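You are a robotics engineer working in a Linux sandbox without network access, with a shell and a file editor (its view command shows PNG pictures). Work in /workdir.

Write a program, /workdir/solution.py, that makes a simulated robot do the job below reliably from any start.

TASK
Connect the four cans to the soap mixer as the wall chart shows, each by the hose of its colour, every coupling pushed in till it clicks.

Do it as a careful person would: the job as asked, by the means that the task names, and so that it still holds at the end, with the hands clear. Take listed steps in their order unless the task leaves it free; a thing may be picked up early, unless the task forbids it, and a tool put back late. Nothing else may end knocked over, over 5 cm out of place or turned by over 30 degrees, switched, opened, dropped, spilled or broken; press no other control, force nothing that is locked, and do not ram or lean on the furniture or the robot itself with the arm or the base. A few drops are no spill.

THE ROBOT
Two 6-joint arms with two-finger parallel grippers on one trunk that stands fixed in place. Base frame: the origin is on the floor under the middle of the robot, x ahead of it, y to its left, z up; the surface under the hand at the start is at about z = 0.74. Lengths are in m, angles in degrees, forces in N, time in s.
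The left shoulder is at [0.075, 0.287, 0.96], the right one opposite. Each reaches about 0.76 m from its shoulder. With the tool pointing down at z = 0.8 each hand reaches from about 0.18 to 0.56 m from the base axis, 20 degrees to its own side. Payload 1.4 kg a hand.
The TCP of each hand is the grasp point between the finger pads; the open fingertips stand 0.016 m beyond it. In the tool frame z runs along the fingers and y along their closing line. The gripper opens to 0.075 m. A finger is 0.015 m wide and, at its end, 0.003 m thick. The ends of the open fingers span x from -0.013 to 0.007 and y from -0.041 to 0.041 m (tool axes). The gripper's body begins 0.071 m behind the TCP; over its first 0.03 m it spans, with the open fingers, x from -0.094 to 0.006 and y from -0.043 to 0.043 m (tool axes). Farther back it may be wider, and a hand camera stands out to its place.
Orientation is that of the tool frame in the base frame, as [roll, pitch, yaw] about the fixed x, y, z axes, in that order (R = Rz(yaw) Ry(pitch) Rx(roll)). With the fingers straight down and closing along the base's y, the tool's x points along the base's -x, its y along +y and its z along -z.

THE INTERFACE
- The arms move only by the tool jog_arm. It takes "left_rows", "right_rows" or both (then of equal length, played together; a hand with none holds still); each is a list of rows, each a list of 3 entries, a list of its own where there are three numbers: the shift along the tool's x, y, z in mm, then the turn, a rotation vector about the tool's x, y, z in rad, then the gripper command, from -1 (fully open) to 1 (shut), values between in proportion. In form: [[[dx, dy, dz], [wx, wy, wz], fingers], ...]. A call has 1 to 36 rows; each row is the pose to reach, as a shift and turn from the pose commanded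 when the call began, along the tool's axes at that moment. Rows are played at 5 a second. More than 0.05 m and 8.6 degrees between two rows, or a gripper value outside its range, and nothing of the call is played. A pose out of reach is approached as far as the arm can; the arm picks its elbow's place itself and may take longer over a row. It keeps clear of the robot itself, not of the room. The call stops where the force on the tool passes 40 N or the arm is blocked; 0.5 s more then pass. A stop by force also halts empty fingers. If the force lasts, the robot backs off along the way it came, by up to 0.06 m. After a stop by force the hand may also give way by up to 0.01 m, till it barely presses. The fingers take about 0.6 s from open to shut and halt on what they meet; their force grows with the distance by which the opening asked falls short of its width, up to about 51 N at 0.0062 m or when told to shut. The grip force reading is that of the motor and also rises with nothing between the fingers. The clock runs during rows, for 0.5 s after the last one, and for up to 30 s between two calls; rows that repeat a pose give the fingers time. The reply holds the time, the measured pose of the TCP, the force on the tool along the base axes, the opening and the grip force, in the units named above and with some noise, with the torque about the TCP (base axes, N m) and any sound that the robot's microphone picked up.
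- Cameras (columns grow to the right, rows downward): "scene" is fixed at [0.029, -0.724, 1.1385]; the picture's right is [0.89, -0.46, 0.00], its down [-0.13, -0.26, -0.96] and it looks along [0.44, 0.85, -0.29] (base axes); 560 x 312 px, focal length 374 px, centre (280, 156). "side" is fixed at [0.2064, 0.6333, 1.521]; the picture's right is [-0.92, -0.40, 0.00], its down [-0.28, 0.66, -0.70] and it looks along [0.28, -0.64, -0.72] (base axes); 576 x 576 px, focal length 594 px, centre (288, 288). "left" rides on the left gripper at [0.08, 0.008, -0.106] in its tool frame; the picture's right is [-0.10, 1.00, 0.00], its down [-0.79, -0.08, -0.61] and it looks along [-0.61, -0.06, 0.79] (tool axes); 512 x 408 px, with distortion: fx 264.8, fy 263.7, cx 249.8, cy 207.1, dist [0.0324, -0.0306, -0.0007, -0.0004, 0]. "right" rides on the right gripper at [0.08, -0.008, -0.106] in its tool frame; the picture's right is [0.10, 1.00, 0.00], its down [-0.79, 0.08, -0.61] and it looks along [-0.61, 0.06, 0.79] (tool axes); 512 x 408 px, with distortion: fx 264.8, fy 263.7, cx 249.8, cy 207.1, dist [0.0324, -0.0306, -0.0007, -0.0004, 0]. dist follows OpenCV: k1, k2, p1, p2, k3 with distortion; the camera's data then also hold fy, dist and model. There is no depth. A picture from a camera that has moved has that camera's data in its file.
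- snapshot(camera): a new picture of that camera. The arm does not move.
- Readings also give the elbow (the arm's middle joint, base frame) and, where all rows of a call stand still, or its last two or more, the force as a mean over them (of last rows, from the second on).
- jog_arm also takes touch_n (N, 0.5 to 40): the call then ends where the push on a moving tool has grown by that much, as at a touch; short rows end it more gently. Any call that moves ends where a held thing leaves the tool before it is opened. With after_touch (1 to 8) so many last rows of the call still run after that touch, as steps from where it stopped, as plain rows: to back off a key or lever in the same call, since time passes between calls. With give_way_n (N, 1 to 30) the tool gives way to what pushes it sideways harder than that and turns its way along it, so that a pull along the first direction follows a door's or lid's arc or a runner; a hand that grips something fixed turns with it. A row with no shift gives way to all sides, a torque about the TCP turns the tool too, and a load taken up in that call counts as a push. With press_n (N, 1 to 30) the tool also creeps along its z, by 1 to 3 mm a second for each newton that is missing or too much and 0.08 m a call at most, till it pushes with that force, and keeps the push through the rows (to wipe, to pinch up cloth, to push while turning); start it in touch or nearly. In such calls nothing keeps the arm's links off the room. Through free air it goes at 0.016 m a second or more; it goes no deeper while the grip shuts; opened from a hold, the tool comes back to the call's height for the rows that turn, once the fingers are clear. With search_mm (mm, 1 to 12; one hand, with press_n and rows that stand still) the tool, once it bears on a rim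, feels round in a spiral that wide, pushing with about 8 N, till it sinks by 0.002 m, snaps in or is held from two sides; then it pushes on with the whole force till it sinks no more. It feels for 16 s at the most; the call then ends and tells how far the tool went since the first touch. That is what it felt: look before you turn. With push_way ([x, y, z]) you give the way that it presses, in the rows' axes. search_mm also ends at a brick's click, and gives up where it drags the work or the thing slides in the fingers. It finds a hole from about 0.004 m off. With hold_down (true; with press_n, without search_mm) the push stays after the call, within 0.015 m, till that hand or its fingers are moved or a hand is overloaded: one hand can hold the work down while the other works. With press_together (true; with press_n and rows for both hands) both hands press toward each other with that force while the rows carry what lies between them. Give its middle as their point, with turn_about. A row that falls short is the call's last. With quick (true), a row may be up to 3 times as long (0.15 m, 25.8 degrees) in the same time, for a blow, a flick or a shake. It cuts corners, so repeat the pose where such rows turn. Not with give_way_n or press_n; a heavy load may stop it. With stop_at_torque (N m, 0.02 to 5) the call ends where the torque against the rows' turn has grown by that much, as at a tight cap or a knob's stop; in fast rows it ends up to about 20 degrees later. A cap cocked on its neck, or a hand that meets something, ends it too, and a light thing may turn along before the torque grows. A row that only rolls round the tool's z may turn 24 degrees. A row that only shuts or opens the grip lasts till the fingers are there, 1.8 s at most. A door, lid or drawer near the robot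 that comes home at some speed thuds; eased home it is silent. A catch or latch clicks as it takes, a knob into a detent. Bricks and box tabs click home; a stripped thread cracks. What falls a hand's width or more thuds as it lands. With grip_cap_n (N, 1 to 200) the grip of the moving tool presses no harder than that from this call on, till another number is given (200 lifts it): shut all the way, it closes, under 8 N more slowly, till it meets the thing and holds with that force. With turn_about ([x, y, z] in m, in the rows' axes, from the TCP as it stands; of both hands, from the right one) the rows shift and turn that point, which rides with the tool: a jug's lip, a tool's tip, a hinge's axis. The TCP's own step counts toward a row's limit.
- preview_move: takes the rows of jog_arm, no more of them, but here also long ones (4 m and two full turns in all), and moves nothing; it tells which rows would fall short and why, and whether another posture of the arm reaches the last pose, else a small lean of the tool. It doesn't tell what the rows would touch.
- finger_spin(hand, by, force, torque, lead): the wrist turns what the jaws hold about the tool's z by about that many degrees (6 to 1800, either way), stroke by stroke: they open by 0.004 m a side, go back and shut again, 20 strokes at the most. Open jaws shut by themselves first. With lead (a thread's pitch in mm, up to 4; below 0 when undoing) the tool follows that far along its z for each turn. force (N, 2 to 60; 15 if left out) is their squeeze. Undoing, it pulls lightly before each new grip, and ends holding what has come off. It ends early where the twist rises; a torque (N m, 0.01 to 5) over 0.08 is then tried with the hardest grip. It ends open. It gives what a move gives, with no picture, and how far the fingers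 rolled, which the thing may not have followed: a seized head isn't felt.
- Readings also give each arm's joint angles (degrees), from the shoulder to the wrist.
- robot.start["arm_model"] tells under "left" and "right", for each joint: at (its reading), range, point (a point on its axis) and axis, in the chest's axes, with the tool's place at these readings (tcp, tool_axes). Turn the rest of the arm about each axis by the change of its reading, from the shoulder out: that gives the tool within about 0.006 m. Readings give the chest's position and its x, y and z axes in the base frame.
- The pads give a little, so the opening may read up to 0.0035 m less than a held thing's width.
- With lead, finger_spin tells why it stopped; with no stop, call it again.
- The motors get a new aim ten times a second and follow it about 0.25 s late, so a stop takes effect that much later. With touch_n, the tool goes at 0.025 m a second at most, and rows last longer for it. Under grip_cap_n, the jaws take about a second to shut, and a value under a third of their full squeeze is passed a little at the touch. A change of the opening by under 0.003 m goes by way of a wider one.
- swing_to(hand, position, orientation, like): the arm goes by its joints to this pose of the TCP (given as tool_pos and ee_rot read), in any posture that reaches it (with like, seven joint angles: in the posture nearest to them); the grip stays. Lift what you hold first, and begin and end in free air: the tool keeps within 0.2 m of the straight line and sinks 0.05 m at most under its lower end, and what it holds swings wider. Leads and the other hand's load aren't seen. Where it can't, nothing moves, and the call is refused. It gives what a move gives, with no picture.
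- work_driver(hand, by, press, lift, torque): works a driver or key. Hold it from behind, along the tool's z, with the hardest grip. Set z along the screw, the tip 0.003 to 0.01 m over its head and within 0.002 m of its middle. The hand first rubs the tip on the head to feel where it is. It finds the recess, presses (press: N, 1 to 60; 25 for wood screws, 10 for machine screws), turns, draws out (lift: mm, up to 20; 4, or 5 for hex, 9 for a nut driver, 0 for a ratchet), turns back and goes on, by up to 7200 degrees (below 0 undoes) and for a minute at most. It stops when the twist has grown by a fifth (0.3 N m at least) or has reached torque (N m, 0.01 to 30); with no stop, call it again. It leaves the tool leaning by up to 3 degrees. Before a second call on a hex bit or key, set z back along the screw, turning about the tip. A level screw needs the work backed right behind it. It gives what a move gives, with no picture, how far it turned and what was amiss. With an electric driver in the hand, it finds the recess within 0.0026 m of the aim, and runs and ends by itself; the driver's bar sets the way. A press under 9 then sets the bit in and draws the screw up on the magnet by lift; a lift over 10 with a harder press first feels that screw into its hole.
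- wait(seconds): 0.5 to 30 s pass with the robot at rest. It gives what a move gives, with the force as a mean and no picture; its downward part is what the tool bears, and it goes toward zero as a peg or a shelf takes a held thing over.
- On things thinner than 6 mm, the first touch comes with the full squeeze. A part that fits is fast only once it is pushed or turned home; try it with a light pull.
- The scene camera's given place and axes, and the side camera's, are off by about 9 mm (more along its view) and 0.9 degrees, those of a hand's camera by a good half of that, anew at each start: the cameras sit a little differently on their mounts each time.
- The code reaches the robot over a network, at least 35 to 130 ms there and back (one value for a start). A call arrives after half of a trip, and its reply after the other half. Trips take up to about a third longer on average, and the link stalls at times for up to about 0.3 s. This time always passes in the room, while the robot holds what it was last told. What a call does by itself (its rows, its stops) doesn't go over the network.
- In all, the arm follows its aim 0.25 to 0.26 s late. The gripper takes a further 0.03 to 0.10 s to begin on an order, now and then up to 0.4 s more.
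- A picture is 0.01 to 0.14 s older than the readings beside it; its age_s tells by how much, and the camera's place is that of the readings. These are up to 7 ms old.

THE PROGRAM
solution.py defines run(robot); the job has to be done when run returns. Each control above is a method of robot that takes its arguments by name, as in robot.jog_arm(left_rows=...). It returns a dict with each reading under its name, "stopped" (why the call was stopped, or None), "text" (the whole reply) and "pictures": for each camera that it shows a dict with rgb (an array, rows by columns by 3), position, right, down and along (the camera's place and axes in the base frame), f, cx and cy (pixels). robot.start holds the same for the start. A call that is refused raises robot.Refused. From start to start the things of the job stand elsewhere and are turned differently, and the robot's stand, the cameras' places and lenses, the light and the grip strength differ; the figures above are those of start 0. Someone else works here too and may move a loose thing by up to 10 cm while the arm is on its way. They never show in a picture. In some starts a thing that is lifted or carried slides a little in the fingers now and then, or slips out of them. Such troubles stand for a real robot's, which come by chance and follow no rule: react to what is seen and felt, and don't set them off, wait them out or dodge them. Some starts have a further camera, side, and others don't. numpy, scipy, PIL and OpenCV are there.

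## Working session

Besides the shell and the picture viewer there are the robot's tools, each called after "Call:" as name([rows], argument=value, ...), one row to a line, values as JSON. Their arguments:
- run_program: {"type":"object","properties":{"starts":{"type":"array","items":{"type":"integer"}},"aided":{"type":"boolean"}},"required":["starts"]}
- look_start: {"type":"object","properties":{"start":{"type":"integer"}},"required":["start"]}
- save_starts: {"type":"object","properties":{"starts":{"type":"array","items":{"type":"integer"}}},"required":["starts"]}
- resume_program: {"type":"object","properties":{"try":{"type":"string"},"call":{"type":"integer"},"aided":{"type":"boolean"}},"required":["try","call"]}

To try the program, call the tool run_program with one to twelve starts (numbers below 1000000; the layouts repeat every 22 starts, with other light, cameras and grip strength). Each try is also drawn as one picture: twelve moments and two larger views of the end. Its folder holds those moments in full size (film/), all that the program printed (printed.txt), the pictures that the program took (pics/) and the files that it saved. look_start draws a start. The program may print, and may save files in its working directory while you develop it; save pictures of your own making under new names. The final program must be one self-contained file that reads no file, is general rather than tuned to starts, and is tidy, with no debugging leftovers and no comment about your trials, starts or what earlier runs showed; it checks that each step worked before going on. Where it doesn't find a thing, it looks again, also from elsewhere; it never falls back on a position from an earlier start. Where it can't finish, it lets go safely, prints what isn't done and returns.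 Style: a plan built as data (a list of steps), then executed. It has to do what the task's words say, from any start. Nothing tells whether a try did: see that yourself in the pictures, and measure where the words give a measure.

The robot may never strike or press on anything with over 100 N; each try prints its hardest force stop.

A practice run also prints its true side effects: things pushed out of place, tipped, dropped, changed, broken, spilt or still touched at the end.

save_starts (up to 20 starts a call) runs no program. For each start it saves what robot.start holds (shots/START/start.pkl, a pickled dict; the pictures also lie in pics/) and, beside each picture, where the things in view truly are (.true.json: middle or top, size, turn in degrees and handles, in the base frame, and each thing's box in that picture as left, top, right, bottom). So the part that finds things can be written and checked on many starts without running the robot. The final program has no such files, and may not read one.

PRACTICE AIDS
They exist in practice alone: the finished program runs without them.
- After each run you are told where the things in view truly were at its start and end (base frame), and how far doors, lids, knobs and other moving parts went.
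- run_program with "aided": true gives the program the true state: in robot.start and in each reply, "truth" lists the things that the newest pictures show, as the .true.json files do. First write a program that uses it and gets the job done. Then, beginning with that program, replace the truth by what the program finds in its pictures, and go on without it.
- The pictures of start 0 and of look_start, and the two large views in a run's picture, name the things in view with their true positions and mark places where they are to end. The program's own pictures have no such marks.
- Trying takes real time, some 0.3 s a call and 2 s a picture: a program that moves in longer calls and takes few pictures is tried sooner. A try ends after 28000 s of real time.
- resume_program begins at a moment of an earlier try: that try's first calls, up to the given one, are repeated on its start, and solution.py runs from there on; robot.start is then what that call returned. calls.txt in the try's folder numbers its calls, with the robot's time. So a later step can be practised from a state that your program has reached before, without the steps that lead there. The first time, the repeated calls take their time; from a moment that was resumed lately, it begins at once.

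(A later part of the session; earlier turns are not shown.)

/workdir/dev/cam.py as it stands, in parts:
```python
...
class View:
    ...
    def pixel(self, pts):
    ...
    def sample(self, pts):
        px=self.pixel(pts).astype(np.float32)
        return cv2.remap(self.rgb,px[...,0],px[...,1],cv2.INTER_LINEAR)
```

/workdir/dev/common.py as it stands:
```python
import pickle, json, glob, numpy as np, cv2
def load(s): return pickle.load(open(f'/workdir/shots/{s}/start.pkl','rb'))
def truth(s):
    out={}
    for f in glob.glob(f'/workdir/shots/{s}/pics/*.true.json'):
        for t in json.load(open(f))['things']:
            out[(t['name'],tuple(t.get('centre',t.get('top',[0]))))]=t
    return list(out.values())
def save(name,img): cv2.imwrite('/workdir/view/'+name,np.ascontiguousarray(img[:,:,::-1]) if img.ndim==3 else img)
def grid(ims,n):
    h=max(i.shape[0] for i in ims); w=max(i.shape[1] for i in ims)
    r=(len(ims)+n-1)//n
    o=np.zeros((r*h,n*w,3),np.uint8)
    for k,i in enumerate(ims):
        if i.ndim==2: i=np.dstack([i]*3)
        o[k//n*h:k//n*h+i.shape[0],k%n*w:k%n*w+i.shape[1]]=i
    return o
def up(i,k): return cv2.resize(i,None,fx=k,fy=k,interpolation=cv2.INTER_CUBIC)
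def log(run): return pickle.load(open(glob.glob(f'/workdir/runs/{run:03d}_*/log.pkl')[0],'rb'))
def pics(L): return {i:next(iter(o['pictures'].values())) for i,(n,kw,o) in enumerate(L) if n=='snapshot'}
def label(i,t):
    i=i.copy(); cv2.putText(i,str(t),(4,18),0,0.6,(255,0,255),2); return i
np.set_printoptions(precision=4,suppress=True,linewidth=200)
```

Call:
run_program(starts=[0,1,3,4,5,11], aided=true)

```text
start 0: the program ran to its end; ended at 96 s after 71 calls; force stops 0; side effects: none; picture: runs/004_start0/film.png
truly, at the start (base frame, m): yellow hose middle [0.36, -0.02, 0.744]; yellow coupling middle [0.35, 0.236, 0.749], turned 2.0 degrees; yellow coupling middle [0.369, -0.277, 0.749], turned -178.0 degrees; blue hose middle [0.495, 0.059, 0.744]; blue coupling middle [0.489, 0.315, 0.749], turned 1.0 degrees; blue coupling middle [0.501, -0.198, 0.749], turned -179.0 degrees; red hose middle [0.321, 0.04, 0.744]; red coupling middle [0.31, 0.297, 0.749], turned 2.0 degrees; red coupling middle [0.333, -0.216, 0.749], turned -177.0 degrees; green hose middle [0.407, 0.089, 0.744]; green coupling middle [0.419, 0.346, 0.749], turned -3.0 degrees; green coupling middle [0.395, -0.167, 0.749], turned 177.0 degrees; colour can middle [0.587, -0.19, 0.83], turned -90.0 degrees; water can middle [0.587, 0.18, 0.83], turned -90.0 degrees; soap mixer middle [0.588, -0.005, 0.826], turned -90.0 degrees; scent can middle [0.587, -0.32, 0.83], turned -90.0 degrees
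truly, at the end (base frame, m): yellow hose middle [0.36, -0.02, 0.744]; yellow coupling middle [0.35, 0.236, 0.749], turned 2.0 degrees; yellow coupling middle [0.369, -0.277, 0.749], turned -178.0 degrees; blue hose middle [0.495, 0.059, 0.744]; blue coupling middle [0.489, 0.315, 0.749], turned 1.0 degrees; blue coupling middle [0.501, -0.198, 0.749], turned -179.0 degrees; red hose middle [0.321, 0.04, 0.744]; red coupling middle [0.31, 0.297, 0.749], turned 2.0 degrees; red coupling middle [0.333, -0.216, 0.749], turned -177.0 degrees; green hose middle [0.407, 0.089, 0.744]; green coupling middle [0.419, 0.346, 0.749], turned -3.0 degrees; green coupling middle [0.395, -0.167, 0.749], turned 177.0 degrees; colour can middle [0.587, -0.19, 0.83], turned -90.0 degrees; soap mixer middle [0.588, -0.005, 0.826], turned -90.0 degrees; scent can middle [0.587, -0.32, 0.83], turned -90.0 degrees; yoke middle [0.445, -0.465, 0.755], turned -90.0 degrees
  0.1  0.2] deg [-0.12  0.33 -0.7 ] F [-0.7, 1.1, -1.6]
#45 snapshot {'camera': 'right'} t= None real 1.4 ['right'] None
#46 jog_arm {} t= 63.1 real 1.5 [] None
   err mm [0.6 2.6 0.9] deg [ 0.38 -0.2   0.72] F [2.4, -1.0, 0.1]
#47 snapshot {'camera': 'right'} t= None real 1.1 ['right'] None
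#48 jog_arm {} t= 64.9 real 1.1 [] None
   err mm [ 1.5 -0.3 -0.5] deg [ 0.15  0.1  -0.07] F [1.4, 0.3, 0.9]
#49 snapshot {'camera': 'right'} t= None real 0.7 ['right'] None
#50 jog_arm {} t= 66.8 real 1.2 [] None
   err mm [0.9 0.4 0.3] deg [ 0.  -0.5  0.2] F [-3.9, -2.8, 1.6]
#51 snapshot {'camera': 'right'} t= None real 1.6 ['right'] None
#52 jog_arm {} t= 68.8 real 1.2 [] None
   err mm [ 1.7 -1.6 -1.7] deg [-0.52  0.   -0.5 ] F [0.0, 1.4, -2.2]
#53 snapshot {'camera': 'right'} t= None real 1.2 ['right'] None
#54 jog_arm {} t= 72.0 real 1.8 [] None
   err mm [1.3 1.2 1. ] deg [-0.09  0.2  -0.33] F [3.4, -0.2, 1.7]
unreachable right [0.35  0.236 0.969]
#55 jog_arm {} t= 73.0 real 0.8 [] None
   err mm [-0.9  0.8  0. ] deg [ 0.19  0.1  -0.13] F [2.9, 0.8, 1.9]
#56 jog_arm {} t= 76.6 real 2.1 [] None
   err mm [-1.5 -0.1  0.3] deg [ 0.5  -0.08  0.82] F [-0.7, -0.4, 1.1]
#57 snapshot {'camera': 'right'} t= None real 0.8 ['right'] None
#58 jog_arm {} t= 78.3 real 1.0 [] None
   err mm [-0.1  0.   1.7] deg [-0.    0.1  -0.12] F [-0.4, -0.1, 1.9]
#59 snapshot {'camera': 'right'} t= None real 1.0 ['right'] None
#60 jog_arm {} t= 80.3 real 1.1 [] None
   err mm [-1.   0.8 -2.2] deg [0.1  0.08 0.04] F [-1.3, -0.1, -0.1]
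#61 snapshot {'camera': 'right'} t= None real 0.8 ['right'] None
#62 jog_arm {} t= 82.5 real 1.3 [] None
   err mm [ 0.4 -1.3 -0.8] deg [-0.5  -0.11 -0.38] F [6.2, 1.0, 1.5]
#63 snapshot {'camera': 'right'} t= None real 0.8 ['right'] None
#64 jog_arm {} t= 86.1 real 1.8 [] None
   err mm [-1.3  1.2  1.6] deg [ 0.   0.4 -0.4] F [3.1, -0.7, 2.2]
#65 jog_arm {} t= 88.5 real 1.7 [] None
   err mm [-2.6  1.7  0.4] deg [ 0.7 -0.5  0.6] F [-4.6, -3.0, -1.6]
#66 jog_arm {} t= 92.2 real 1.9 [] None
   err mm [-0.3 -0.4 -0.8] deg [0.3  0.25 0.07] F [1.8, 0.3, 1.4]
#67 snapshot {'camera': 'left'} t= None real 1.0 ['left'] None
#68 jog_arm {} t= 93.8 real 0.6 [] None
   err mm [ 2.3 -0.2 -2. ] deg [-0.3  -0.35 -0.19] F [-0.2, -0.6, -2.7]
#69 snapshot {'camera': 'left'} t= None real 0.7 ['left'] None
#70 jog_arm {} t= 95.5 real 0.7 [] None
   err mm [-0.9  1.1  5. ] deg [-0.2  -0.15 -0.34] F [-4.9, 1.1, -4.3]
#71 snapshot {'camera': 'left'} t= None real 0.8 ['left'] None

start 1: the program ran to its end; ended at 69 s after 54 calls; force stops 0; side effects: none; picture: runs/004_start1/film.png
truly, at the start (base frame, m): yellow hose middle [0.299, 0.112, 0.744]; yellow coupling middle [0.297, 0.369, 0.749], turned 1.0 degrees; yellow coupling middle [0.301, -0.144, 0.749], turned -179.0 degrees; blue hose middle [0.415, 0.127, 0.745]; blue coupling middle [0.438, 0.382, 0.749], turned -5.0 degrees; blue coupling middle [0.406, -0.128, 0.749], turned 177.0 degrees; red hose middle [0.224, 0.184, 0.744]; red coupling middle [0.225, 0.44, 0.749], turned 0.0 degrees; red coupling middle [0.224, -0.073, 0.749], turned 180.0 degrees; green hose middle [0.417, 0.22, 0.744]; green coupling middle [0.388, 0.472, 0.749], turned -1.0 degrees; green coupling middle [0.445, -0.033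, 0.749], turned -175.0 degrees; yoke middle [0.395, -0.315, 0.755], turned -90.0 degrees; mould side middle [0.405, -0.365, 0.768], turned 180.0 degrees; mould side middle [0.405, -0.415, 0.768], turned 0.0 degrees; scent can middle [0.537, -0.17, 0.83], turned -90.0 degrees
truly, at the end (base frame, m): yellow hose middle [0.299, 0.112, 0.744]; yellow coupling middle [0.297, 0.369, 0.749], turned 1.0 degrees; yellow coupling middle [0.301, -0.144, 0.749], turned -179.0 degrees; blue hose middle [0.415, 0.127, 0.745]; blue coupling middle [0.438, 0.382, 0.749], turned -5.0 degrees; blue coupling middle [0.406, -0.128, 0.749], turned 177.0 degrees; red hose middle [0.224, 0.184, 0.744]; red coupling middle [0.225, 0.44, 0.749], turned 0.0 degrees; green hose middle [0.417, 0.22, 0.744]; green coupling middle [0.388, 0.472, 0.749], turned -1.0 degrees; green coupling middle [0.445, -0.033, 0.749], turned -175.0 degrees; mould side middle [0.405, -0.365, 0.768], turned 180.0 degrees; yoke middle [0.395, -0.315, 0.755], turned -90.0 degrees; mould side middle [0.405, -0.415, 0.768], turned 0.0 degrees; water can middle [0.537, 0.33, 0.83], turned -90.0 degrees; soap base can middle [0.537, 0.46, 0.83], turned -90.0 degrees
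'left'] None
#28 jog_arm {} t= 34.7 real 1.7 [] None
   err mm [0.3 1.5 0.5] deg [-0.21  0.3   0.26] F [-1.9, 1.2, 1.4]
#29 snapshot {'camera': 'left'} t= None real 1.1 ['left'] None
#30 jog_arm {} t= 36.8 real 1.3 [] None
   err mm [-0.4  0.9 -1.5] deg [ 1.01 -0.27  0.45] F [0.9, -0.7, -1.2]
#31 snapshot {'camera': 'left'} t= None real 1.2 ['left'] None
#32 jog_arm {} t= 40.2 real 2.1 [] None
   err mm [-0.5 -0.4  1. ] deg [-0.28  0.4  -0.  ] F [-3.6, 0.2, -3.2]
unreachable left [ 0.301 -0.144  0.969]
#33 jog_arm {} t= 41.2 real 0.6 [] None
   err mm [0.2 0.1 0.6] deg [-0.09  0.   -0.23] F [2.2, 0.8, 2.6]
#34 jog_arm {} t= 43.6 real 1.5 [] None
   err mm [-1.8 -0.3  0.7] deg [0.11 0.22 0.26] F [-3.4, 0.4, -4.9]
#35 snapshot {'camera': 'right'} t= None real 1.1 ['right'] None
#36 jog_arm {} t= 45.7 real 1.2 [] None
   err mm [2.2 0.3 1.3] deg [ 0.04 -0.7  -0.06] F [1.5, 0.9, 2.7]
#37 snapshot {'camera': 'right'} t= None real 1.1 ['right'] None
unreachable right [0.34, -0.25, 1.02]
#38 jog_arm {} t= 47.9 real 1.4 [] None
   err mm [-2.9  0.4 -0.6] deg [0.18 0.52 0.02] F [-3.5, -3.1, -0.4]
#39 snapshot {'camera': 'right'} t= None real 0.9 ['right'] None
#40 jog_arm {} t= 50.6 real 1.7 [] None
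   err mm [ 0.7  1.  -0.8] deg [0.15 0.15 0.06] F [-2.8, -6.6, -0.7]
#41 snapshot {'camera': 'right'} t= None real 1.1 ['right'] None
#42 jog_arm {} t= 52.2 real 1.0 [] None
   err mm [-0.1 -2.1 -0.6] deg [-0.89 -0.19  0.25] F [1.2, 1.9, -1.9]
#43 snapshot {'camera': 'right'} t= None real 0.9 ['right'] None
#44 jog_arm {} t= 56.3 real 2.8 [] None
   err mm [-2.1  0.5 -0.2] deg [ 0.32  0.07 -0.85] F [3.5, 1.9, 0.1]
#45 snapshot {'camera': 'right'} t= None real 1.3 ['right'] None
#46 jog_arm {} t= 58.7 real 1.7 [] None
   err mm [1.3 1.4 0.9] deg [0.23 0.1  1.19] F [0.8, -0.6, 1.8]
#47 snapshot {'camera': 'right'} t= None real 1.0 ['right'] None
#48 jog_arm {} t= 60.4 real 1.1 [] None
   err mm [ 2.6  0.4 -0.1] deg [ 0.38 -0.3  -0.38] F [-2.9, -1.9, 0.5]
#49 snapshot {'camera': 'right'} t= None real 1.1 ['right'] None
#50 jog_arm {} t= 62.5 real 1.3 [] None
   err mm [-0.2  0.8 -0.3] deg [ 0.15  0.4  -0.07] F [-5.2, -8.1, 0.7]
#51 snapshot {'camera': 'right'} t= None real 1.3 ['right'] None
#52 jog_arm {} t= 64.3 real 1.3 [] None
   err mm [ 1.6 -1.3 -3.8] deg [-1.04 -0.6  -0.51] F [-0.1, -0.5, -2.0]
#53 snapshot {'camera': 'right'} t= None real 1.0 ['right'] None
#54 jog_arm {} t= 68.6 real 2.7 [] None
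   err mm [ 0.6  0.1 -1.3] deg [ 0.47  0.4  -0.03] F [2.8, 0.0, 2.7]

start 3: the program ran to its end; ended at 72 s after 55 calls; force stops 0; side effects: none; picture: runs/004_start3/film.png
truly, at the start (base frame, m): yellow hose middle [0.299, -0.035, 0.744]; yellow coupling middle [0.294, 0.221, 0.749], turned 1.0 degrees; yellow coupling middle [0.304, -0.291, 0.749], turned -179.0 degrees; blue hose middle [0.438, -0.086, 0.744]; blue coupling middle [0.441, 0.171, 0.749], turned 8.0 degrees; blue coupling middle [0.434, -0.343, 0.749], turned -174.0 degrees; red hose middle [0.275, 0.079, 0.744]; red coupling middle [0.301, 0.335, 0.749], turned -6.0 degrees; red coupling middle [0.249, -0.176, 0.749], turned 174.0 degrees; green hose middle [0.373, 0.023, 0.744]; green coupling middle [0.386, 0.277, 0.749], turned -6.0 degrees; green coupling middle [0.381, -0.232, 0.749], turned 180.0 degrees; colour can middle [0.537, -0.19, 0.83], turned -90.0 degrees; water can middle [0.537, 0.18, 0.83], turned -90.0 degrees; soap mixer middle [0.538, -0.005, 0.826], turned -90.0 degrees; soap base can middle [0.537, 0.31, 0.83], turned -90.0 degrees
truly, at the end (base frame, m): yellow hose middle [0.299, -0.035, 0.744]; yellow coupling middle [0.294, 0.221, 0.749], turned 1.0 degrees; yellow coupling middle [0.304, -0.291, 0.749], turned -179.0 degrees; blue hose middle [0.438, -0.086, 0.744]; blue coupling middle [0.441, 0.171, 0.749], turned 8.0 degrees; blue coupling middle [0.434, -0.343, 0.749], turned -174.0 degrees; red hose middle [0.275, 0.079, 0.744]; red coupling middle [0.301, 0.335, 0.749], turned -6.0 degrees; red coupling middle [0.249, -0.176, 0.749], turned 174.0 degrees; green hose middle [0.373, 0.023, 0.744]; green coupling middle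 [0.386, 0.277, 0.749], turned -6.0 degrees; green coupling middle [0.381, -0.232, 0.749], turned 180.0 degrees; yoke middle [0.395, -0.465, 0.755], turned -90.0 degrees; scent can middle [0.537, -0.32, 0.83], turned -90.0 degrees; soap base can middle [0.537, 0.31, 0.83], turned -90.0 degrees; mould side middle [0.405, -0.515, 0.768], turned 180.0 degrees
 None
#29 jog_arm {} t= 38.9 real 1.2 [] None
   err mm [ 0.9 -1.3 -1.9] deg [-0.18  0.17  0.33] F [-4.3, 2.2, 2.2]
#30 snapshot {'camera': 'left'} t= None real 1.2 ['left'] None
#31 jog_arm {} t= 41.2 real 1.4 [] None
   err mm [ 0.7  0.6 -2. ] deg [ 0.68 -0.27  0.36] F [1.7, 0.0, -1.5]
#32 snapshot {'camera': 'left'} t= None real 1.0 ['left'] None
#33 jog_arm {} t= 44.5 real 2.1 [] None
   err mm [-1.2  0.1  1.3] deg [-0.28  0.5  -0.  ] F [2.3, 1.6, 0.6]
#34 jog_arm {} t= 46.9 real 1.9 [] None
   err mm [-1.9  2.   0.7] deg [-0.33  0.14  0.58] F [-2.1, -1.4, -3.9]
#35 snapshot {'camera': 'right'} t= None real 0.9 ['right'] None
#36 jog_arm {} t= 48.9 real 1.1 [] None
   err mm [3.9 0.9 3.2] deg [ 0.41 -0.94 -0.23] F [0.6, 0.8, 1.1]
#37 snapshot {'camera': 'right'} t= None real 1.0 ['right'] None
unreachable right [0.34, -0.25, 1.02]
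#38 jog_arm {} t= 51.0 real 1.3 [] None
   err mm [-2.9 -0.2 -1.5] deg [-0.18  0.58 -0.54] F [2.1, 2.4, 1.5]
#39 snapshot {'camera': 'right'} t= None real 1.4 ['right'] None
#40 jog_arm {} t= 53.5 real 1.6 [] None
   err mm [ 1.2  1.3 -1.2] deg [ 0.32 -0.04  1.16] F [-3.9, -3.2, 0.2]
#41 snapshot {'camera': 'right'} t= None real 1.1 ['right'] None
#42 jog_arm {} t= 55.2 real 1.1 [] None
   err mm [-1.3 -1.1 -0.6] deg [-0.47 -0.06 -0.65] F [0.8, 0.8, -3.3]
#43 snapshot {'camera': 'right'} t= None real 1.3 ['right'] None
#44 jog_arm {} t= 59.6 real 2.9 [] None
   err mm [-2.2 -0.1  0.4] deg [ 0.11  0.59 -0.3 ] F [3.0, 0.2, -1.6]
#45 snapshot {'camera': 'right'} t= None real 1.4 ['right'] None
#46 jog_arm {} t= 62.1 real 1.7 [] None
   err mm [0.6 0.9 2.4] deg [ 0.  -0.4  0.7] F [-2.5, -0.4, 1.8]
#47 snapshot {'camera': 'right'} t= None real 1.1 ['right'] None
#48 jog_arm {} t= 63.9 real 1.2 [] None
   err mm [ 2.1  0.3 -0.3] deg [ 0.46 -0.4  -0.01] F [-2.5, -2.3, 1.5]
#49 snapshot {'camera': 'right'} t= None real 0.8 ['right'] None
#50 jog_arm {} t= 65.8 real 1.2 [] None
   err mm [ 0.8  0.5 -0.6] deg [-0.08  0.3   0.04] F [-4.2, -4.4, 2.4]
#51 snapshot {'camera': 'right'} t= None real 1.6 ['right'] None
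#52 jog_arm {} t= 67.8 real 1.1 [] None
   err mm [ 1.3 -1.3 -2.4] deg [-0.35 -0.4  -0.5 ] F [-0.3, -1.1, -2.5]
#53 snapshot {'camera': 'right'} t= None real 1.2 ['right'] None
#54 jog_arm {} t= 70.9 real 1.8 [] None
   err mm [0.5 1.  2.5] deg [-0.19  0.   -0.27] F [3.4, 0.0, 1.5]
unreachable right [0.294 0.221 0.969]
#55 jog_arm {} t= 71.9 real 0.7 [] None
   err mm [-2.3  1.1 -0.6] deg [ 0.19  0.4  -0.13] F [3.5, -0.4, 2.0]

start 4: the program ran to its end; ended at 67 s after 54 calls; force stops 0; side effects: none; picture: runs/004_start4/film.png
truly, at the start (base frame, m): yellow hose middle [0.394, 0.187, 0.744]; yellow coupling middle [0.431, 0.441, 0.749], turned -8.0 degrees; yellow coupling middle [0.357, -0.067, 0.749], turned 172.0 degrees; blue hose middle [0.486, 0.063, 0.744]; blue coupling middle [0.473, 0.319, 0.749], turned 2.0 degrees; blue coupling middle [0.501, -0.193, 0.749], turned -176.0 degrees; red hose middle [0.312, 0.129, 0.744]; red coupling middle [0.307, 0.386, 0.749], turned 1.0 degrees; red coupling middle [0.318, -0.127, 0.749], turned -179.0 degrees; green hose middle [0.447, 0.182, 0.744]; green coupling middle [0.481, 0.436, 0.749], turned -8.0 degrees; green coupling middle [0.413, -0.073, 0.749], turned 172.0 degrees; yoke middle [0.445, -0.365, 0.755], turned -90.0 degrees; mould side middle [0.455, -0.415, 0.768], turned 180.0 degrees; mould side middle [0.455, -0.465, 0.768], turned 0.0 degrees; scent can middle [0.587, -0.22, 0.83], turned -90.0 degrees
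truly, at the end (base frame, m): yellow hose middle [0.394, 0.187, 0.744]; yellow coupling middle [0.431, 0.441, 0.749], turned -8.0 degrees; yellow coupling middle [0.357, -0.067, 0.749], turned 172.0 degrees; blue hose middle [0.486, 0.063, 0.744]; blue coupling middle [0.473, 0.319, 0.749], turned 2.0 degrees; blue coupling middle [0.501, -0.193, 0.749], turned -176.0 degrees; red hose middle [0.312, 0.129, 0.744]; red coupling middle [0.307, 0.386, 0.749], turned 1.0 degrees; red coupling middle [0.318, -0.127, 0.749], turned -179.0 degrees; green hose middle [0.447, 0.182, 0.744]; green coupling middle [0.481, 0.436, 0.749], turned -8.0 degrees; green coupling middle [0.413, -0.073, 0.749], turned 172.0 degrees; yoke middle [0.445, -0.365, 0.755], turned -90.0 degrees; mould side middle [0.455, -0.415, 0.768], turned 180.0 degrees; mould side middle [0.455, -0.465, 0.768], turned 0.0 degrees; water can middle [0.587, 0.28, 0.83], turned -90.0 degrees
eft'] None
#28 jog_arm {} t= 34.4 real 1.2 [] None
   err mm [-1.  -1.1 -1.9] deg [-0.13  0.48  0.08] F [-1.5, 0.6, -0.3]
#29 snapshot {'camera': 'left'} t= None real 2.0 ['left'] None
#30 jog_arm {} t= 36.6 real 1.3 [] None
   err mm [ 0.3 -1.  -1.1] deg [0.72 0.1  0.54] F [0.2, 0.2, -2.3]
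#31 snapshot {'camera': 'left'} t= None real 1.5 ['left'] None
#32 jog_arm {} t= 39.9 real 1.9 [] None
   err mm [-1.4  1.7  1.1] deg [-0.09 -0.   -0.03] F [2.2, 1.0, 2.4]
unreachable left [ 0.357 -0.067  0.969]
#33 jog_arm {} t= 40.8 real 0.6 [] None
   err mm [-1.1  0.   0.2] deg [-0.09  0.   -0.33] F [1.3, 0.0, 1.8]
#34 jog_arm {} t= 43.2 real 1.2 [] None
   err mm [-4.   0.3 -2.4] deg [-0.46  0.53  0.5 ] F [-3.2, -1.1, -3.6]
#35 snapshot {'camera': 'right'} t= None real 0.9 ['right'] None
#36 jog_arm {} t= 45.0 real 1.0 [] None
   err mm [3.7 1.5 4.2] deg [ 0.11 -1.1   0.04] F [0.9, 0.4, 1.9]
#37 snapshot {'camera': 'right'} t= None real 0.8 ['right'] None
unreachable right [0.34, -0.25, 1.02]
#38 jog_arm {} t= 47.0 real 1.1 [] None
   err mm [-1.9 -0.2 -2.3] deg [ 0.03  0.67 -0.64] F [0.4, 0.5, 2.2]
#39 snapshot {'camera': 'right'} t= None real 0.8 ['right'] None
#40 jog_arm {} t= 49.5 real 1.4 [] None
   err mm [-1.   1.4 -1.1] deg [0.68 0.02 1.21] F [-1.7, -3.6, 0.2]
#41 snapshot {'camera': 'right'} t= None real 1.0 ['right'] None
#42 jog_arm {} t= 51.2 real 0.7 [] None
   err mm [-0.5  0.9 -0.3] deg [-0.87 -0.05 -0.5 ] F [1.4, 1.6, -0.5]
#43 snapshot {'camera': 'right'} t= None real 0.9 ['right'] None
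#44 jog_arm {} t= 55.2 real 1.7 [] None
   err mm [-3.  -0.7 -1.8] deg [ 0.15  0.33 -0.9 ] F [4.6, 0.7, -0.3]
#45 snapshot {'camera': 'right'} t= None real 0.8 ['right'] None
#46 jog_arm {} t= 57.6 real 0.9 [] None
   err mm [1.1 1.1 1.6] deg [0.23 0.   0.99] F [-3.5, -0.3, 1.7]
#47 snapshot {'camera': 'right'} t= None real 0.7 ['right'] None
#48 jog_arm {} t= 59.3 real 0.9 [] None
   err mm [0.6 1.2 1.9] deg [ 0.23 -0.5   0.29] F [-4.9, -3.6, 1.1]
#49 snapshot {'camera': 'right'} t= None real 0.7 ['right'] None
#50 jog_arm {} t= 60.9 real 0.7 [] None
   err mm [ 1.1 -1.4  0.1] deg [ 0.15  0.1  -0.27] F [-3.9, -4.5, 1.3]
#51 snapshot {'camera': 'right'} t= None real 0.8 ['right'] None
#52 jog_arm {} t= 62.7 real 0.9 [] None
   err mm [ 2.5 -0.6 -2.6] deg [-0.69 -0.3  -0.1 ] F [0.9, -0.3, -1.7]
#53 snapshot {'camera': 'right'} t= None real 0.9 ['right'] None
#54 jog_arm {} t= 66.6 real 2.1 [] None
   err mm [ 0.5  0.4 -1. ] deg [-0.09  0.2  -0.73] F [2.3, 0.9, 0.6]

start 5: the program ran to its end; ended at 71 s after 55 calls; force stops 0; side effects: none; picture: runs/004_start5/film.png
truly, at the start (base frame, m): yellow hose middle [0.306, 0.053, 0.744]; yellow coupling middle [0.301, 0.31, 0.749], turned 1.0 degrees; yellow coupling middle [0.312, -0.203, 0.749], turned -179.0 degrees; blue hose middle [0.41, 0.01, 0.744]; blue coupling middle [0.404, 0.267, 0.749], turned 1.0 degrees; blue coupling middle [0.416, -0.246, 0.749], turned -179.0 degrees; red hose middle [0.258, -0.023, 0.744]; red coupling middle [0.258, 0.234, 0.749], turned 0.0 degrees; red coupling middle [0.259, -0.279, 0.749], turned -180.0 degrees; green hose middle [0.373, 0.139, 0.744]; green coupling middle [0.384, 0.395, 0.749], turned -2.0 degrees; green coupling middle [0.362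, -0.118, 0.749], turned 178.0 degrees; scent can middle [0.537, -0.27, 0.83], turned -90.0 degrees; yoke middle [0.395, -0.415, 0.755], turned -90.0 degrees; mould side middle [0.405, -0.465, 0.768], turned 180.0 degrees; colour can middle [0.537, -0.14, 0.83], turned -90.0 degrees
truly, at the end (base frame, m): yellow hose middle [0.306, 0.053, 0.744]; yellow coupling middle [0.301, 0.31, 0.749], turned 1.0 degrees; yellow coupling middle [0.312, -0.203, 0.749], turned -179.0 degrees; blue hose middle [0.41, 0.01, 0.744]; blue coupling middle [0.404, 0.267, 0.749], turned 1.0 degrees; blue coupling middle [0.416, -0.246, 0.749], turned -179.0 degrees; red hose middle [0.258, -0.023, 0.744]; red coupling middle [0.258, 0.234, 0.749], turned 0.0 degrees; red coupling middle [0.259, -0.279, 0.749], turned -180.0 degrees; green hose middle [0.373, 0.139, 0.744]; green coupling middle [0.384, 0.395, 0.749], turned -2.0 degrees; green coupling middle [0.362, -0.118, 0.749], turned 178.0 degrees; yoke middle [0.395, -0.415, 0.755], turned -90.0 degrees; mould side middle [0.405, -0.465, 0.768], turned 180.0 degrees; soap base can middle [0.537, 0.36, 0.83], turned -90.0 degrees; scent can middle [0.537, -0.27, 0.83], turned -90.0 degrees
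 t= None real 1.3 ['left'] None
#30 jog_arm {} t= 38.5 real 1.3 [] None
   err mm [ 1.3 -0.5 -1.8] deg [ 0.81 -0.28  0.45] F [3.7, 0.0, 1.1]
#31 snapshot {'camera': 'left'} t= None real 1.4 ['left'] None
#32 jog_arm {} t= 42.1 real 2.1 [] None
   err mm [-0.4  0.5  0.9] deg [-0.19  0.6  -0.07] F [2.6, -0.4, 1.5]
unreachable left [ 0.312 -0.203  0.969]
#33 jog_arm {} t= 43.1 real 0.6 [] None
   err mm [ 1.  -0.8  0.4] deg [-0.09 -0.1  -0.43] F [3.0, 1.4, 3.2]
#34 jog_arm {} t= 45.5 real 1.6 [] None
   err mm [-2.5  3.7 -0.6] deg [-0.34  0.45  0.57] F [-3.3, -2.2, -4.7]
#35 snapshot {'camera': 'right'} t= None real 1.5 ['right'] None
#36 jog_arm {} t= 47.4 real 1.1 [] None
   err mm [ 4.8 -0.7  2.5] deg [ 0.24 -0.87 -0.04] F [0.5, 1.1, 1.0]
#37 snapshot {'camera': 'right'} t= None real 0.9 ['right'] None
unreachable right [0.34, -0.25, 1.02]
#38 jog_arm {} t= 49.5 real 1.3 [] None
   err mm [-4.  -0.5 -3.9] deg [-0.01  0.76 -0.64] F [-0.4, 1.1, 2.7]
#39 snapshot {'camera': 'right'} t= None real 0.9 ['right'] None
#40 jog_arm {} t= 52.1 real 1.6 [] None
   err mm [-1.7  1.7  2.2] deg [ 0.49 -0.23  0.75] F [-0.9, -1.5, 0.6]
#41 snapshot {'camera': 'right'} t= None real 1.2 ['right'] None
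#42 jog_arm {} t= 53.9 real 1.0 [] None
   err mm [ 0.6 -1.  -2. ] deg [-0.79  0.01  0.2 ] F [0.4, 0.4, -2.6]
#43 snapshot {'camera': 'right'} t= None real 1.0 ['right'] None
#44 jog_arm {} t= 58.0 real 2.6 [] None
   err mm [-1.4 -0.2  0.6] deg [ 0.17  0.2  -0.75] F [3.8, 0.7, 0.4]
#45 snapshot {'camera': 'right'} t= None real 1.6 ['right'] None
#46 jog_arm {} t= 60.6 real 1.6 [] None
   err mm [0.3 1.  0.5] deg [ 0.31 -0.3   0.46] F [1.0, -1.6, 2.3]
#47 snapshot {'camera': 'right'} t= None real 1.2 ['right'] None
#48 jog_arm {} t= 62.3 real 1.1 [] None
   err mm [ 1.9 -1.1  1.5] deg [ 0.23  0.1  -0.01] F [-2.9, -3.3, 0.5]
#49 snapshot {'camera': 'right'} t= None real 1.0 ['right'] None
#50 jog_arm {} t= 64.2 real 1.3 [] None
   err mm [ 0.3  1.3 -1.3] deg [0.08 0.   0.36] F [-3.5, -4.1, 1.3]
#51 snapshot {'camera': 'right'} t= None real 1.2 ['right'] None
#52 jog_arm {} t= 66.1 real 1.1 [] None
   err mm [-0.6 -1.2 -2. ] deg [-0.61 -0.3  -0.45] F [0.9, -0.2, -3.4]
#53 snapshot {'camera': 'right'} t= None real 1.1 ['right'] None
#54 jog_arm {} t= 69.6 real 2.5 [] None
   err mm [-0.3  2.   0.3] deg [ 0.   0.1 -0.6] F [1.9, 0.5, 1.0]
unreachable right [0.258 0.234 0.969]
#55 jog_arm {} t= 70.7 real 0.7 [] None
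   err mm [-0.5 -0.6  0.1] deg [0.19 0.1  0.27] F [2.0, -0.3, 1.7]

start 11: the program ran to its end; ended at 72 s after 56 calls; force stops 0; side effects: none; picture: runs/004_start11/film.png
truly, at the start (base frame, m): yellow hose middle [0.405, 0.024, 0.744]; yellow coupling middle [0.432, 0.279, 0.749], turned -6.0 degrees; yellow coupling middle [0.377, -0.231, 0.749], turned 174.0 degrees; blue hose middle [0.458, -0.145, 0.744]; blue coupling middle [0.432, 0.109, 0.749], turned 5.0 degrees; blue coupling middle [0.48, -0.4, 0.749], turned -175.0 degrees; red hose middle [0.31, -0.021, 0.744]; red coupling middle [0.312, 0.236, 0.749], turned 0.0 degrees; red coupling middle [0.308, -0.277, 0.749], turned 180.0 degrees; green hose middle [0.477, -0.074, 0.746]; green coupling middle [0.493, 0.175, 0.749], turned 19.0 degrees; green coupling middle [0.397, -0.317, 0.749], turned 162.0 degrees; filling spout middle [0.38, 0.527, 0.793], turned -90.0 degrees; soap base can middle [0.587, 0.26, 0.83], turned -90.0 degrees; filling spout middle [0.38, 0.575, 0.793], turned -90.0 degrees; strainer lid middle [0.223, 0.545, 0.758], turned -90.0 degrees
truly, at the end (base frame, m): yellow hose middle [0.405, 0.024, 0.744]; yellow coupling middle [0.432, 0.279, 0.749], turned -6.0 degrees; yellow coupling middle [0.377, -0.231, 0.749], turned 174.0 degrees; blue hose middle [0.458, -0.145, 0.744]; blue coupling middle [0.432, 0.109, 0.749], turned 5.0 degrees; blue coupling middle [0.48, -0.4, 0.749], turned -175.0 degrees; red hose middle [0.31, -0.021, 0.744]; red coupling middle [0.312, 0.236, 0.749], turned 0.0 degrees; red coupling middle [0.308, -0.277, 0.749], turned 180.0 degrees; green hose middle [0.477, -0.074, 0.746]; green coupling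 middle [0.493, 0.175, 0.749], turned 19.0 degrees; green coupling middle [0.397, -0.317, 0.749], turned 162.0 degrees; filling spout middle [0.38, 0.527, 0.793], turned -90.0 degrees; filling spout middle [0.38, 0.575, 0.793], turned -90.0 degrees; strainer lid middle [0.223, 0.545, 0.758], turned -90.0 degrees; yoke middle [0.445, -0.515, 0.755], turned -90.0 degrees
snapshot {'camera': 'left'} t= None real 0.7 ['left'] None
#32 jog_arm {} t= 43.0 real 1.7 [] None
   err mm [-0.1  0.  -0.2] deg [-0.19 -0.   -0.07] F [3.6, -0.3, 2.1]
unreachable left [ 0.377 -0.231  0.969]
#33 jog_arm {} t= 44.0 real 0.8 [] None
   err mm [-0.1 -0.1 -0.3] deg [-0.19 -0.   -0.07] F [3.6, 0.5, 2.0]
#34 jog_arm {} t= 46.4 real 1.5 [] None
   err mm [2.3 0.3 1.8] deg [0.06 0.21 0.27] F [2.0, 1.4, 2.9]
#35 snapshot {'camera': 'right'} t= None real 0.8 ['right'] None
#36 jog_arm {} t= 48.4 real 0.8 [] None
   err mm [ 1.1 -1.1  2. ] deg [-0.12 -0.73 -0.07] F [0.8, -0.1, 2.8]
#37 snapshot {'camera': 'right'} t= None real 1.0 ['right'] None
unreachable right [0.34, -0.25, 1.02]
#38 jog_arm {} t= 50.5 real 1.0 [] None
   err mm [-0.4  0.4 -1.6] deg [ 0.22  0.43 -0.68] F [-3.6, 1.0, 2.5]
#39 snapshot {'camera': 'right'} t= None real 0.9 ['right'] None
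#40 jog_arm {} t= 53.1 real 1.2 [] None
   err mm [-2.2  0.4 -0.5] deg [ 0.33 -0.37  0.69] F [-3.2, -1.6, 0.8]
#41 snapshot {'camera': 'right'} t= None real 0.7 ['right'] None
#42 jog_arm {} t= 54.8 real 0.8 [] None
   err mm [-0.7 -0.9 -0.7] deg [-0.7   0.2  -0.05] F [-3.4, -1.6, -0.7]
#43 snapshot {'camera': 'right'} t= None real 0.9 ['right'] None
#44 jog_arm {} t= 58.8 real 1.8 [] None
   err mm [-0.2  1.5 -0.9] deg [ 0.09  0.26 -0.35] F [2.5, -0.9, 0.7]
#45 snapshot {'camera': 'right'} t= None real 0.8 ['right'] None
#46 jog_arm {} t= 61.4 real 1.4 [] None
   err mm [0.4 0.5 1.6] deg [ 0.38 -0.2   0.52] F [-2.3, 0.2, 3.4]
#47 snapshot {'camera': 'right'} t= None real 0.9 ['right'] None
#48 jog_arm {} t= 63.1 real 0.7 [] None
   err mm [ 0.7  0.2 -0.9] deg [0.15 0.   0.13] F [-2.6, -0.3, 1.6]
#49 snapshot {'camera': 'right'} t= None real 0.8 ['right'] None
#50 jog_arm {} t= 65.0 real 1.1 [] None
   err mm [ 1.3  1.7 -2.3] deg [-0.08 -0.1  -0.16] F [-0.9, -0.4, 1.9]
#51 snapshot {'camera': 'right'} t= None real 0.8 ['right'] None
#52 jog_arm {} t= 67.0 real 1.0 [] None
   err mm [ 1.3 -3.3 -1.2] deg [-0.35 -0.   -0.2 ] F [0.5, -0.3, -2.4]
#53 snapshot {'camera': 'right'} t= None real 0.9 ['right'] None
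#54 jog_arm {} t= 69.8 real 1.4 [] None
   err mm [0.  0.5 2.3] deg [ 0.19 -0.3  -0.33] F [1.9, 0.3, 2.0]
unreachable right [0.432 0.109 0.969]
#55 jog_arm {} t= 70.8 real 0.5 [] None
   err mm [-0.7  1.   0.5] deg [ 0.09  0.3  -0.07] F [0.5, 0.2, 1.9]
unreachable right [0.312 0.236 0.969]
#56 jog_arm {} t= 71.8 real 0.4 [] None
   err mm [-0.8  0.2 -1.1] deg [-0.09  0.1   0.17] F [2.7, -0.2, 1.2]
```

```bash
cd /workdir/dev; cat >> common.py <<'E'
def log(run,s='*'): return pickle.load(open(glob.glob(f'/workdir/runs/{run:03d}_start{s}/log.pkl')[0],'rb'))
E
python3 -c "
from common import *
L=log(4,0); P=pics(L); print(list(P))
k=list(P)
save('a.png',grid([label(P[i]['rgb'][::-1,::-1],i) for i in k[:2]+k[10:13]+[57,59,61]+k[-3:]],4))
"
```

```text
[4, 6, 8, 10, 12, 14, 16, 18, 20, 22, 26, 28, 30, 32, 35, 37, 39, 41, 43, 45, 47, 49, 51, 53, 57, 59, 61, 63, 67, 69, 71]
```

View /workdir/view/a.png

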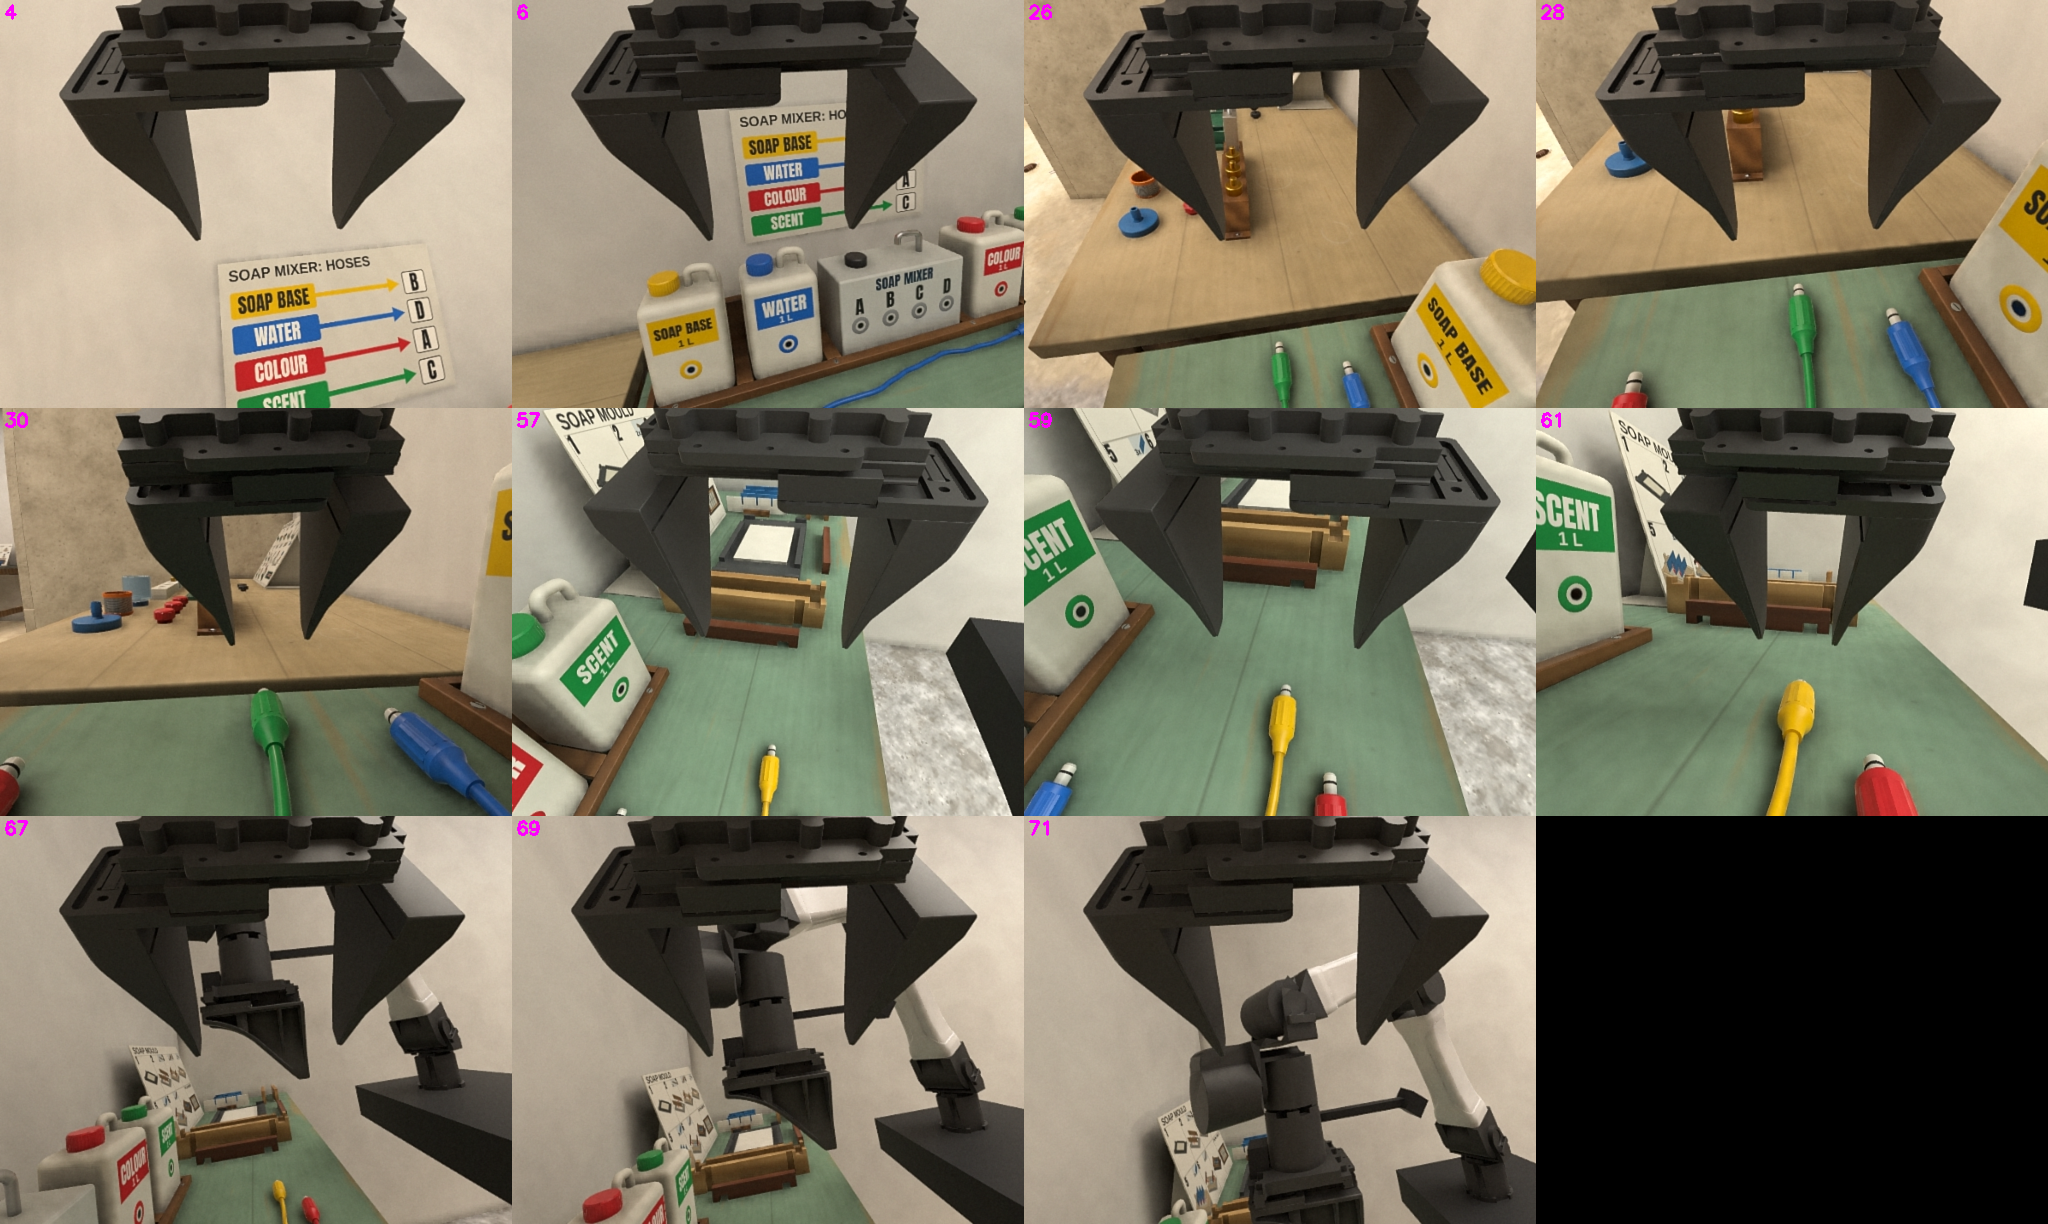

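```bash
cd /workdir/dev; cat > g1.py <<'E'
from common import *; from cam import *
L=log(4,0); P=pics(L); ims=[]
def gridded(v,o,a,b,ra,rb,s=0.0005):
    A=np.arange(*ra,s); B=np.arange(*rb,s)
    im=v.sample(o+A[None,:,None]*a+B[:,None,None]*b).copy()
    for x in np.arange(np.ceil(ra[0]/.02),ra[1]/.02):
        c=int((x*.02-ra[0])/s); im[::3,c]=(0,255,255); cv2.putText(im,str(int(x*2)),(c,12),0,.4,(255,0,255))
    for x in np.arange(np.ceil(rb[0]/.02),rb[1]/.02):
        c=int((x*.02-rb[0])/s); im[c,::3]=(0,255,255); cv2.putText(im,str(int(x*2)),(0,c),0,.4,(255,0,255))
    return im
for i in (67,69,71):
    v=View(P[i]); d=L[i-1][2]; p=np.array(d['right_tool_pos']); R=Rot.from_euler('xyz',d['right_ee_rot'],degrees=True).as_matrix()
    v.rgb=(255*(v.rgb/255)**.6).astype(np.uint8)
    ims.append(gridded(v,p+(.01 if i<71 else 0)*R[:,1],R[:,0],R[:,2],(-.17,.13),(-.27,.05)))
save('a.png',grid(ims,3))
ims=[]
for s,c in ((0,'scene'),(2,'scene'),(7,'scene'),(12,'scene'),(16,'scene'),(19,'scene')):
    v=View(load(s)['pictures'][c]); im=v.rgb.copy()
    pts=np.array([[x,y,z] for x in(-.08,.14) for y in(-.42,.42) for z in(.80,.86)]); px=np.clip(v.pixel(pts),-3000,3000).astype(int)
    for a in range(8):
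        for b in (1,2,4): cv2.line(im,tuple(px[a].tolist()),tuple(px[a^b].tolist()),(255,0,255))
    ims.append(im)
save('b.png',grid(ims,3))
E
python3 g1.py
```

```text
(no output)
```

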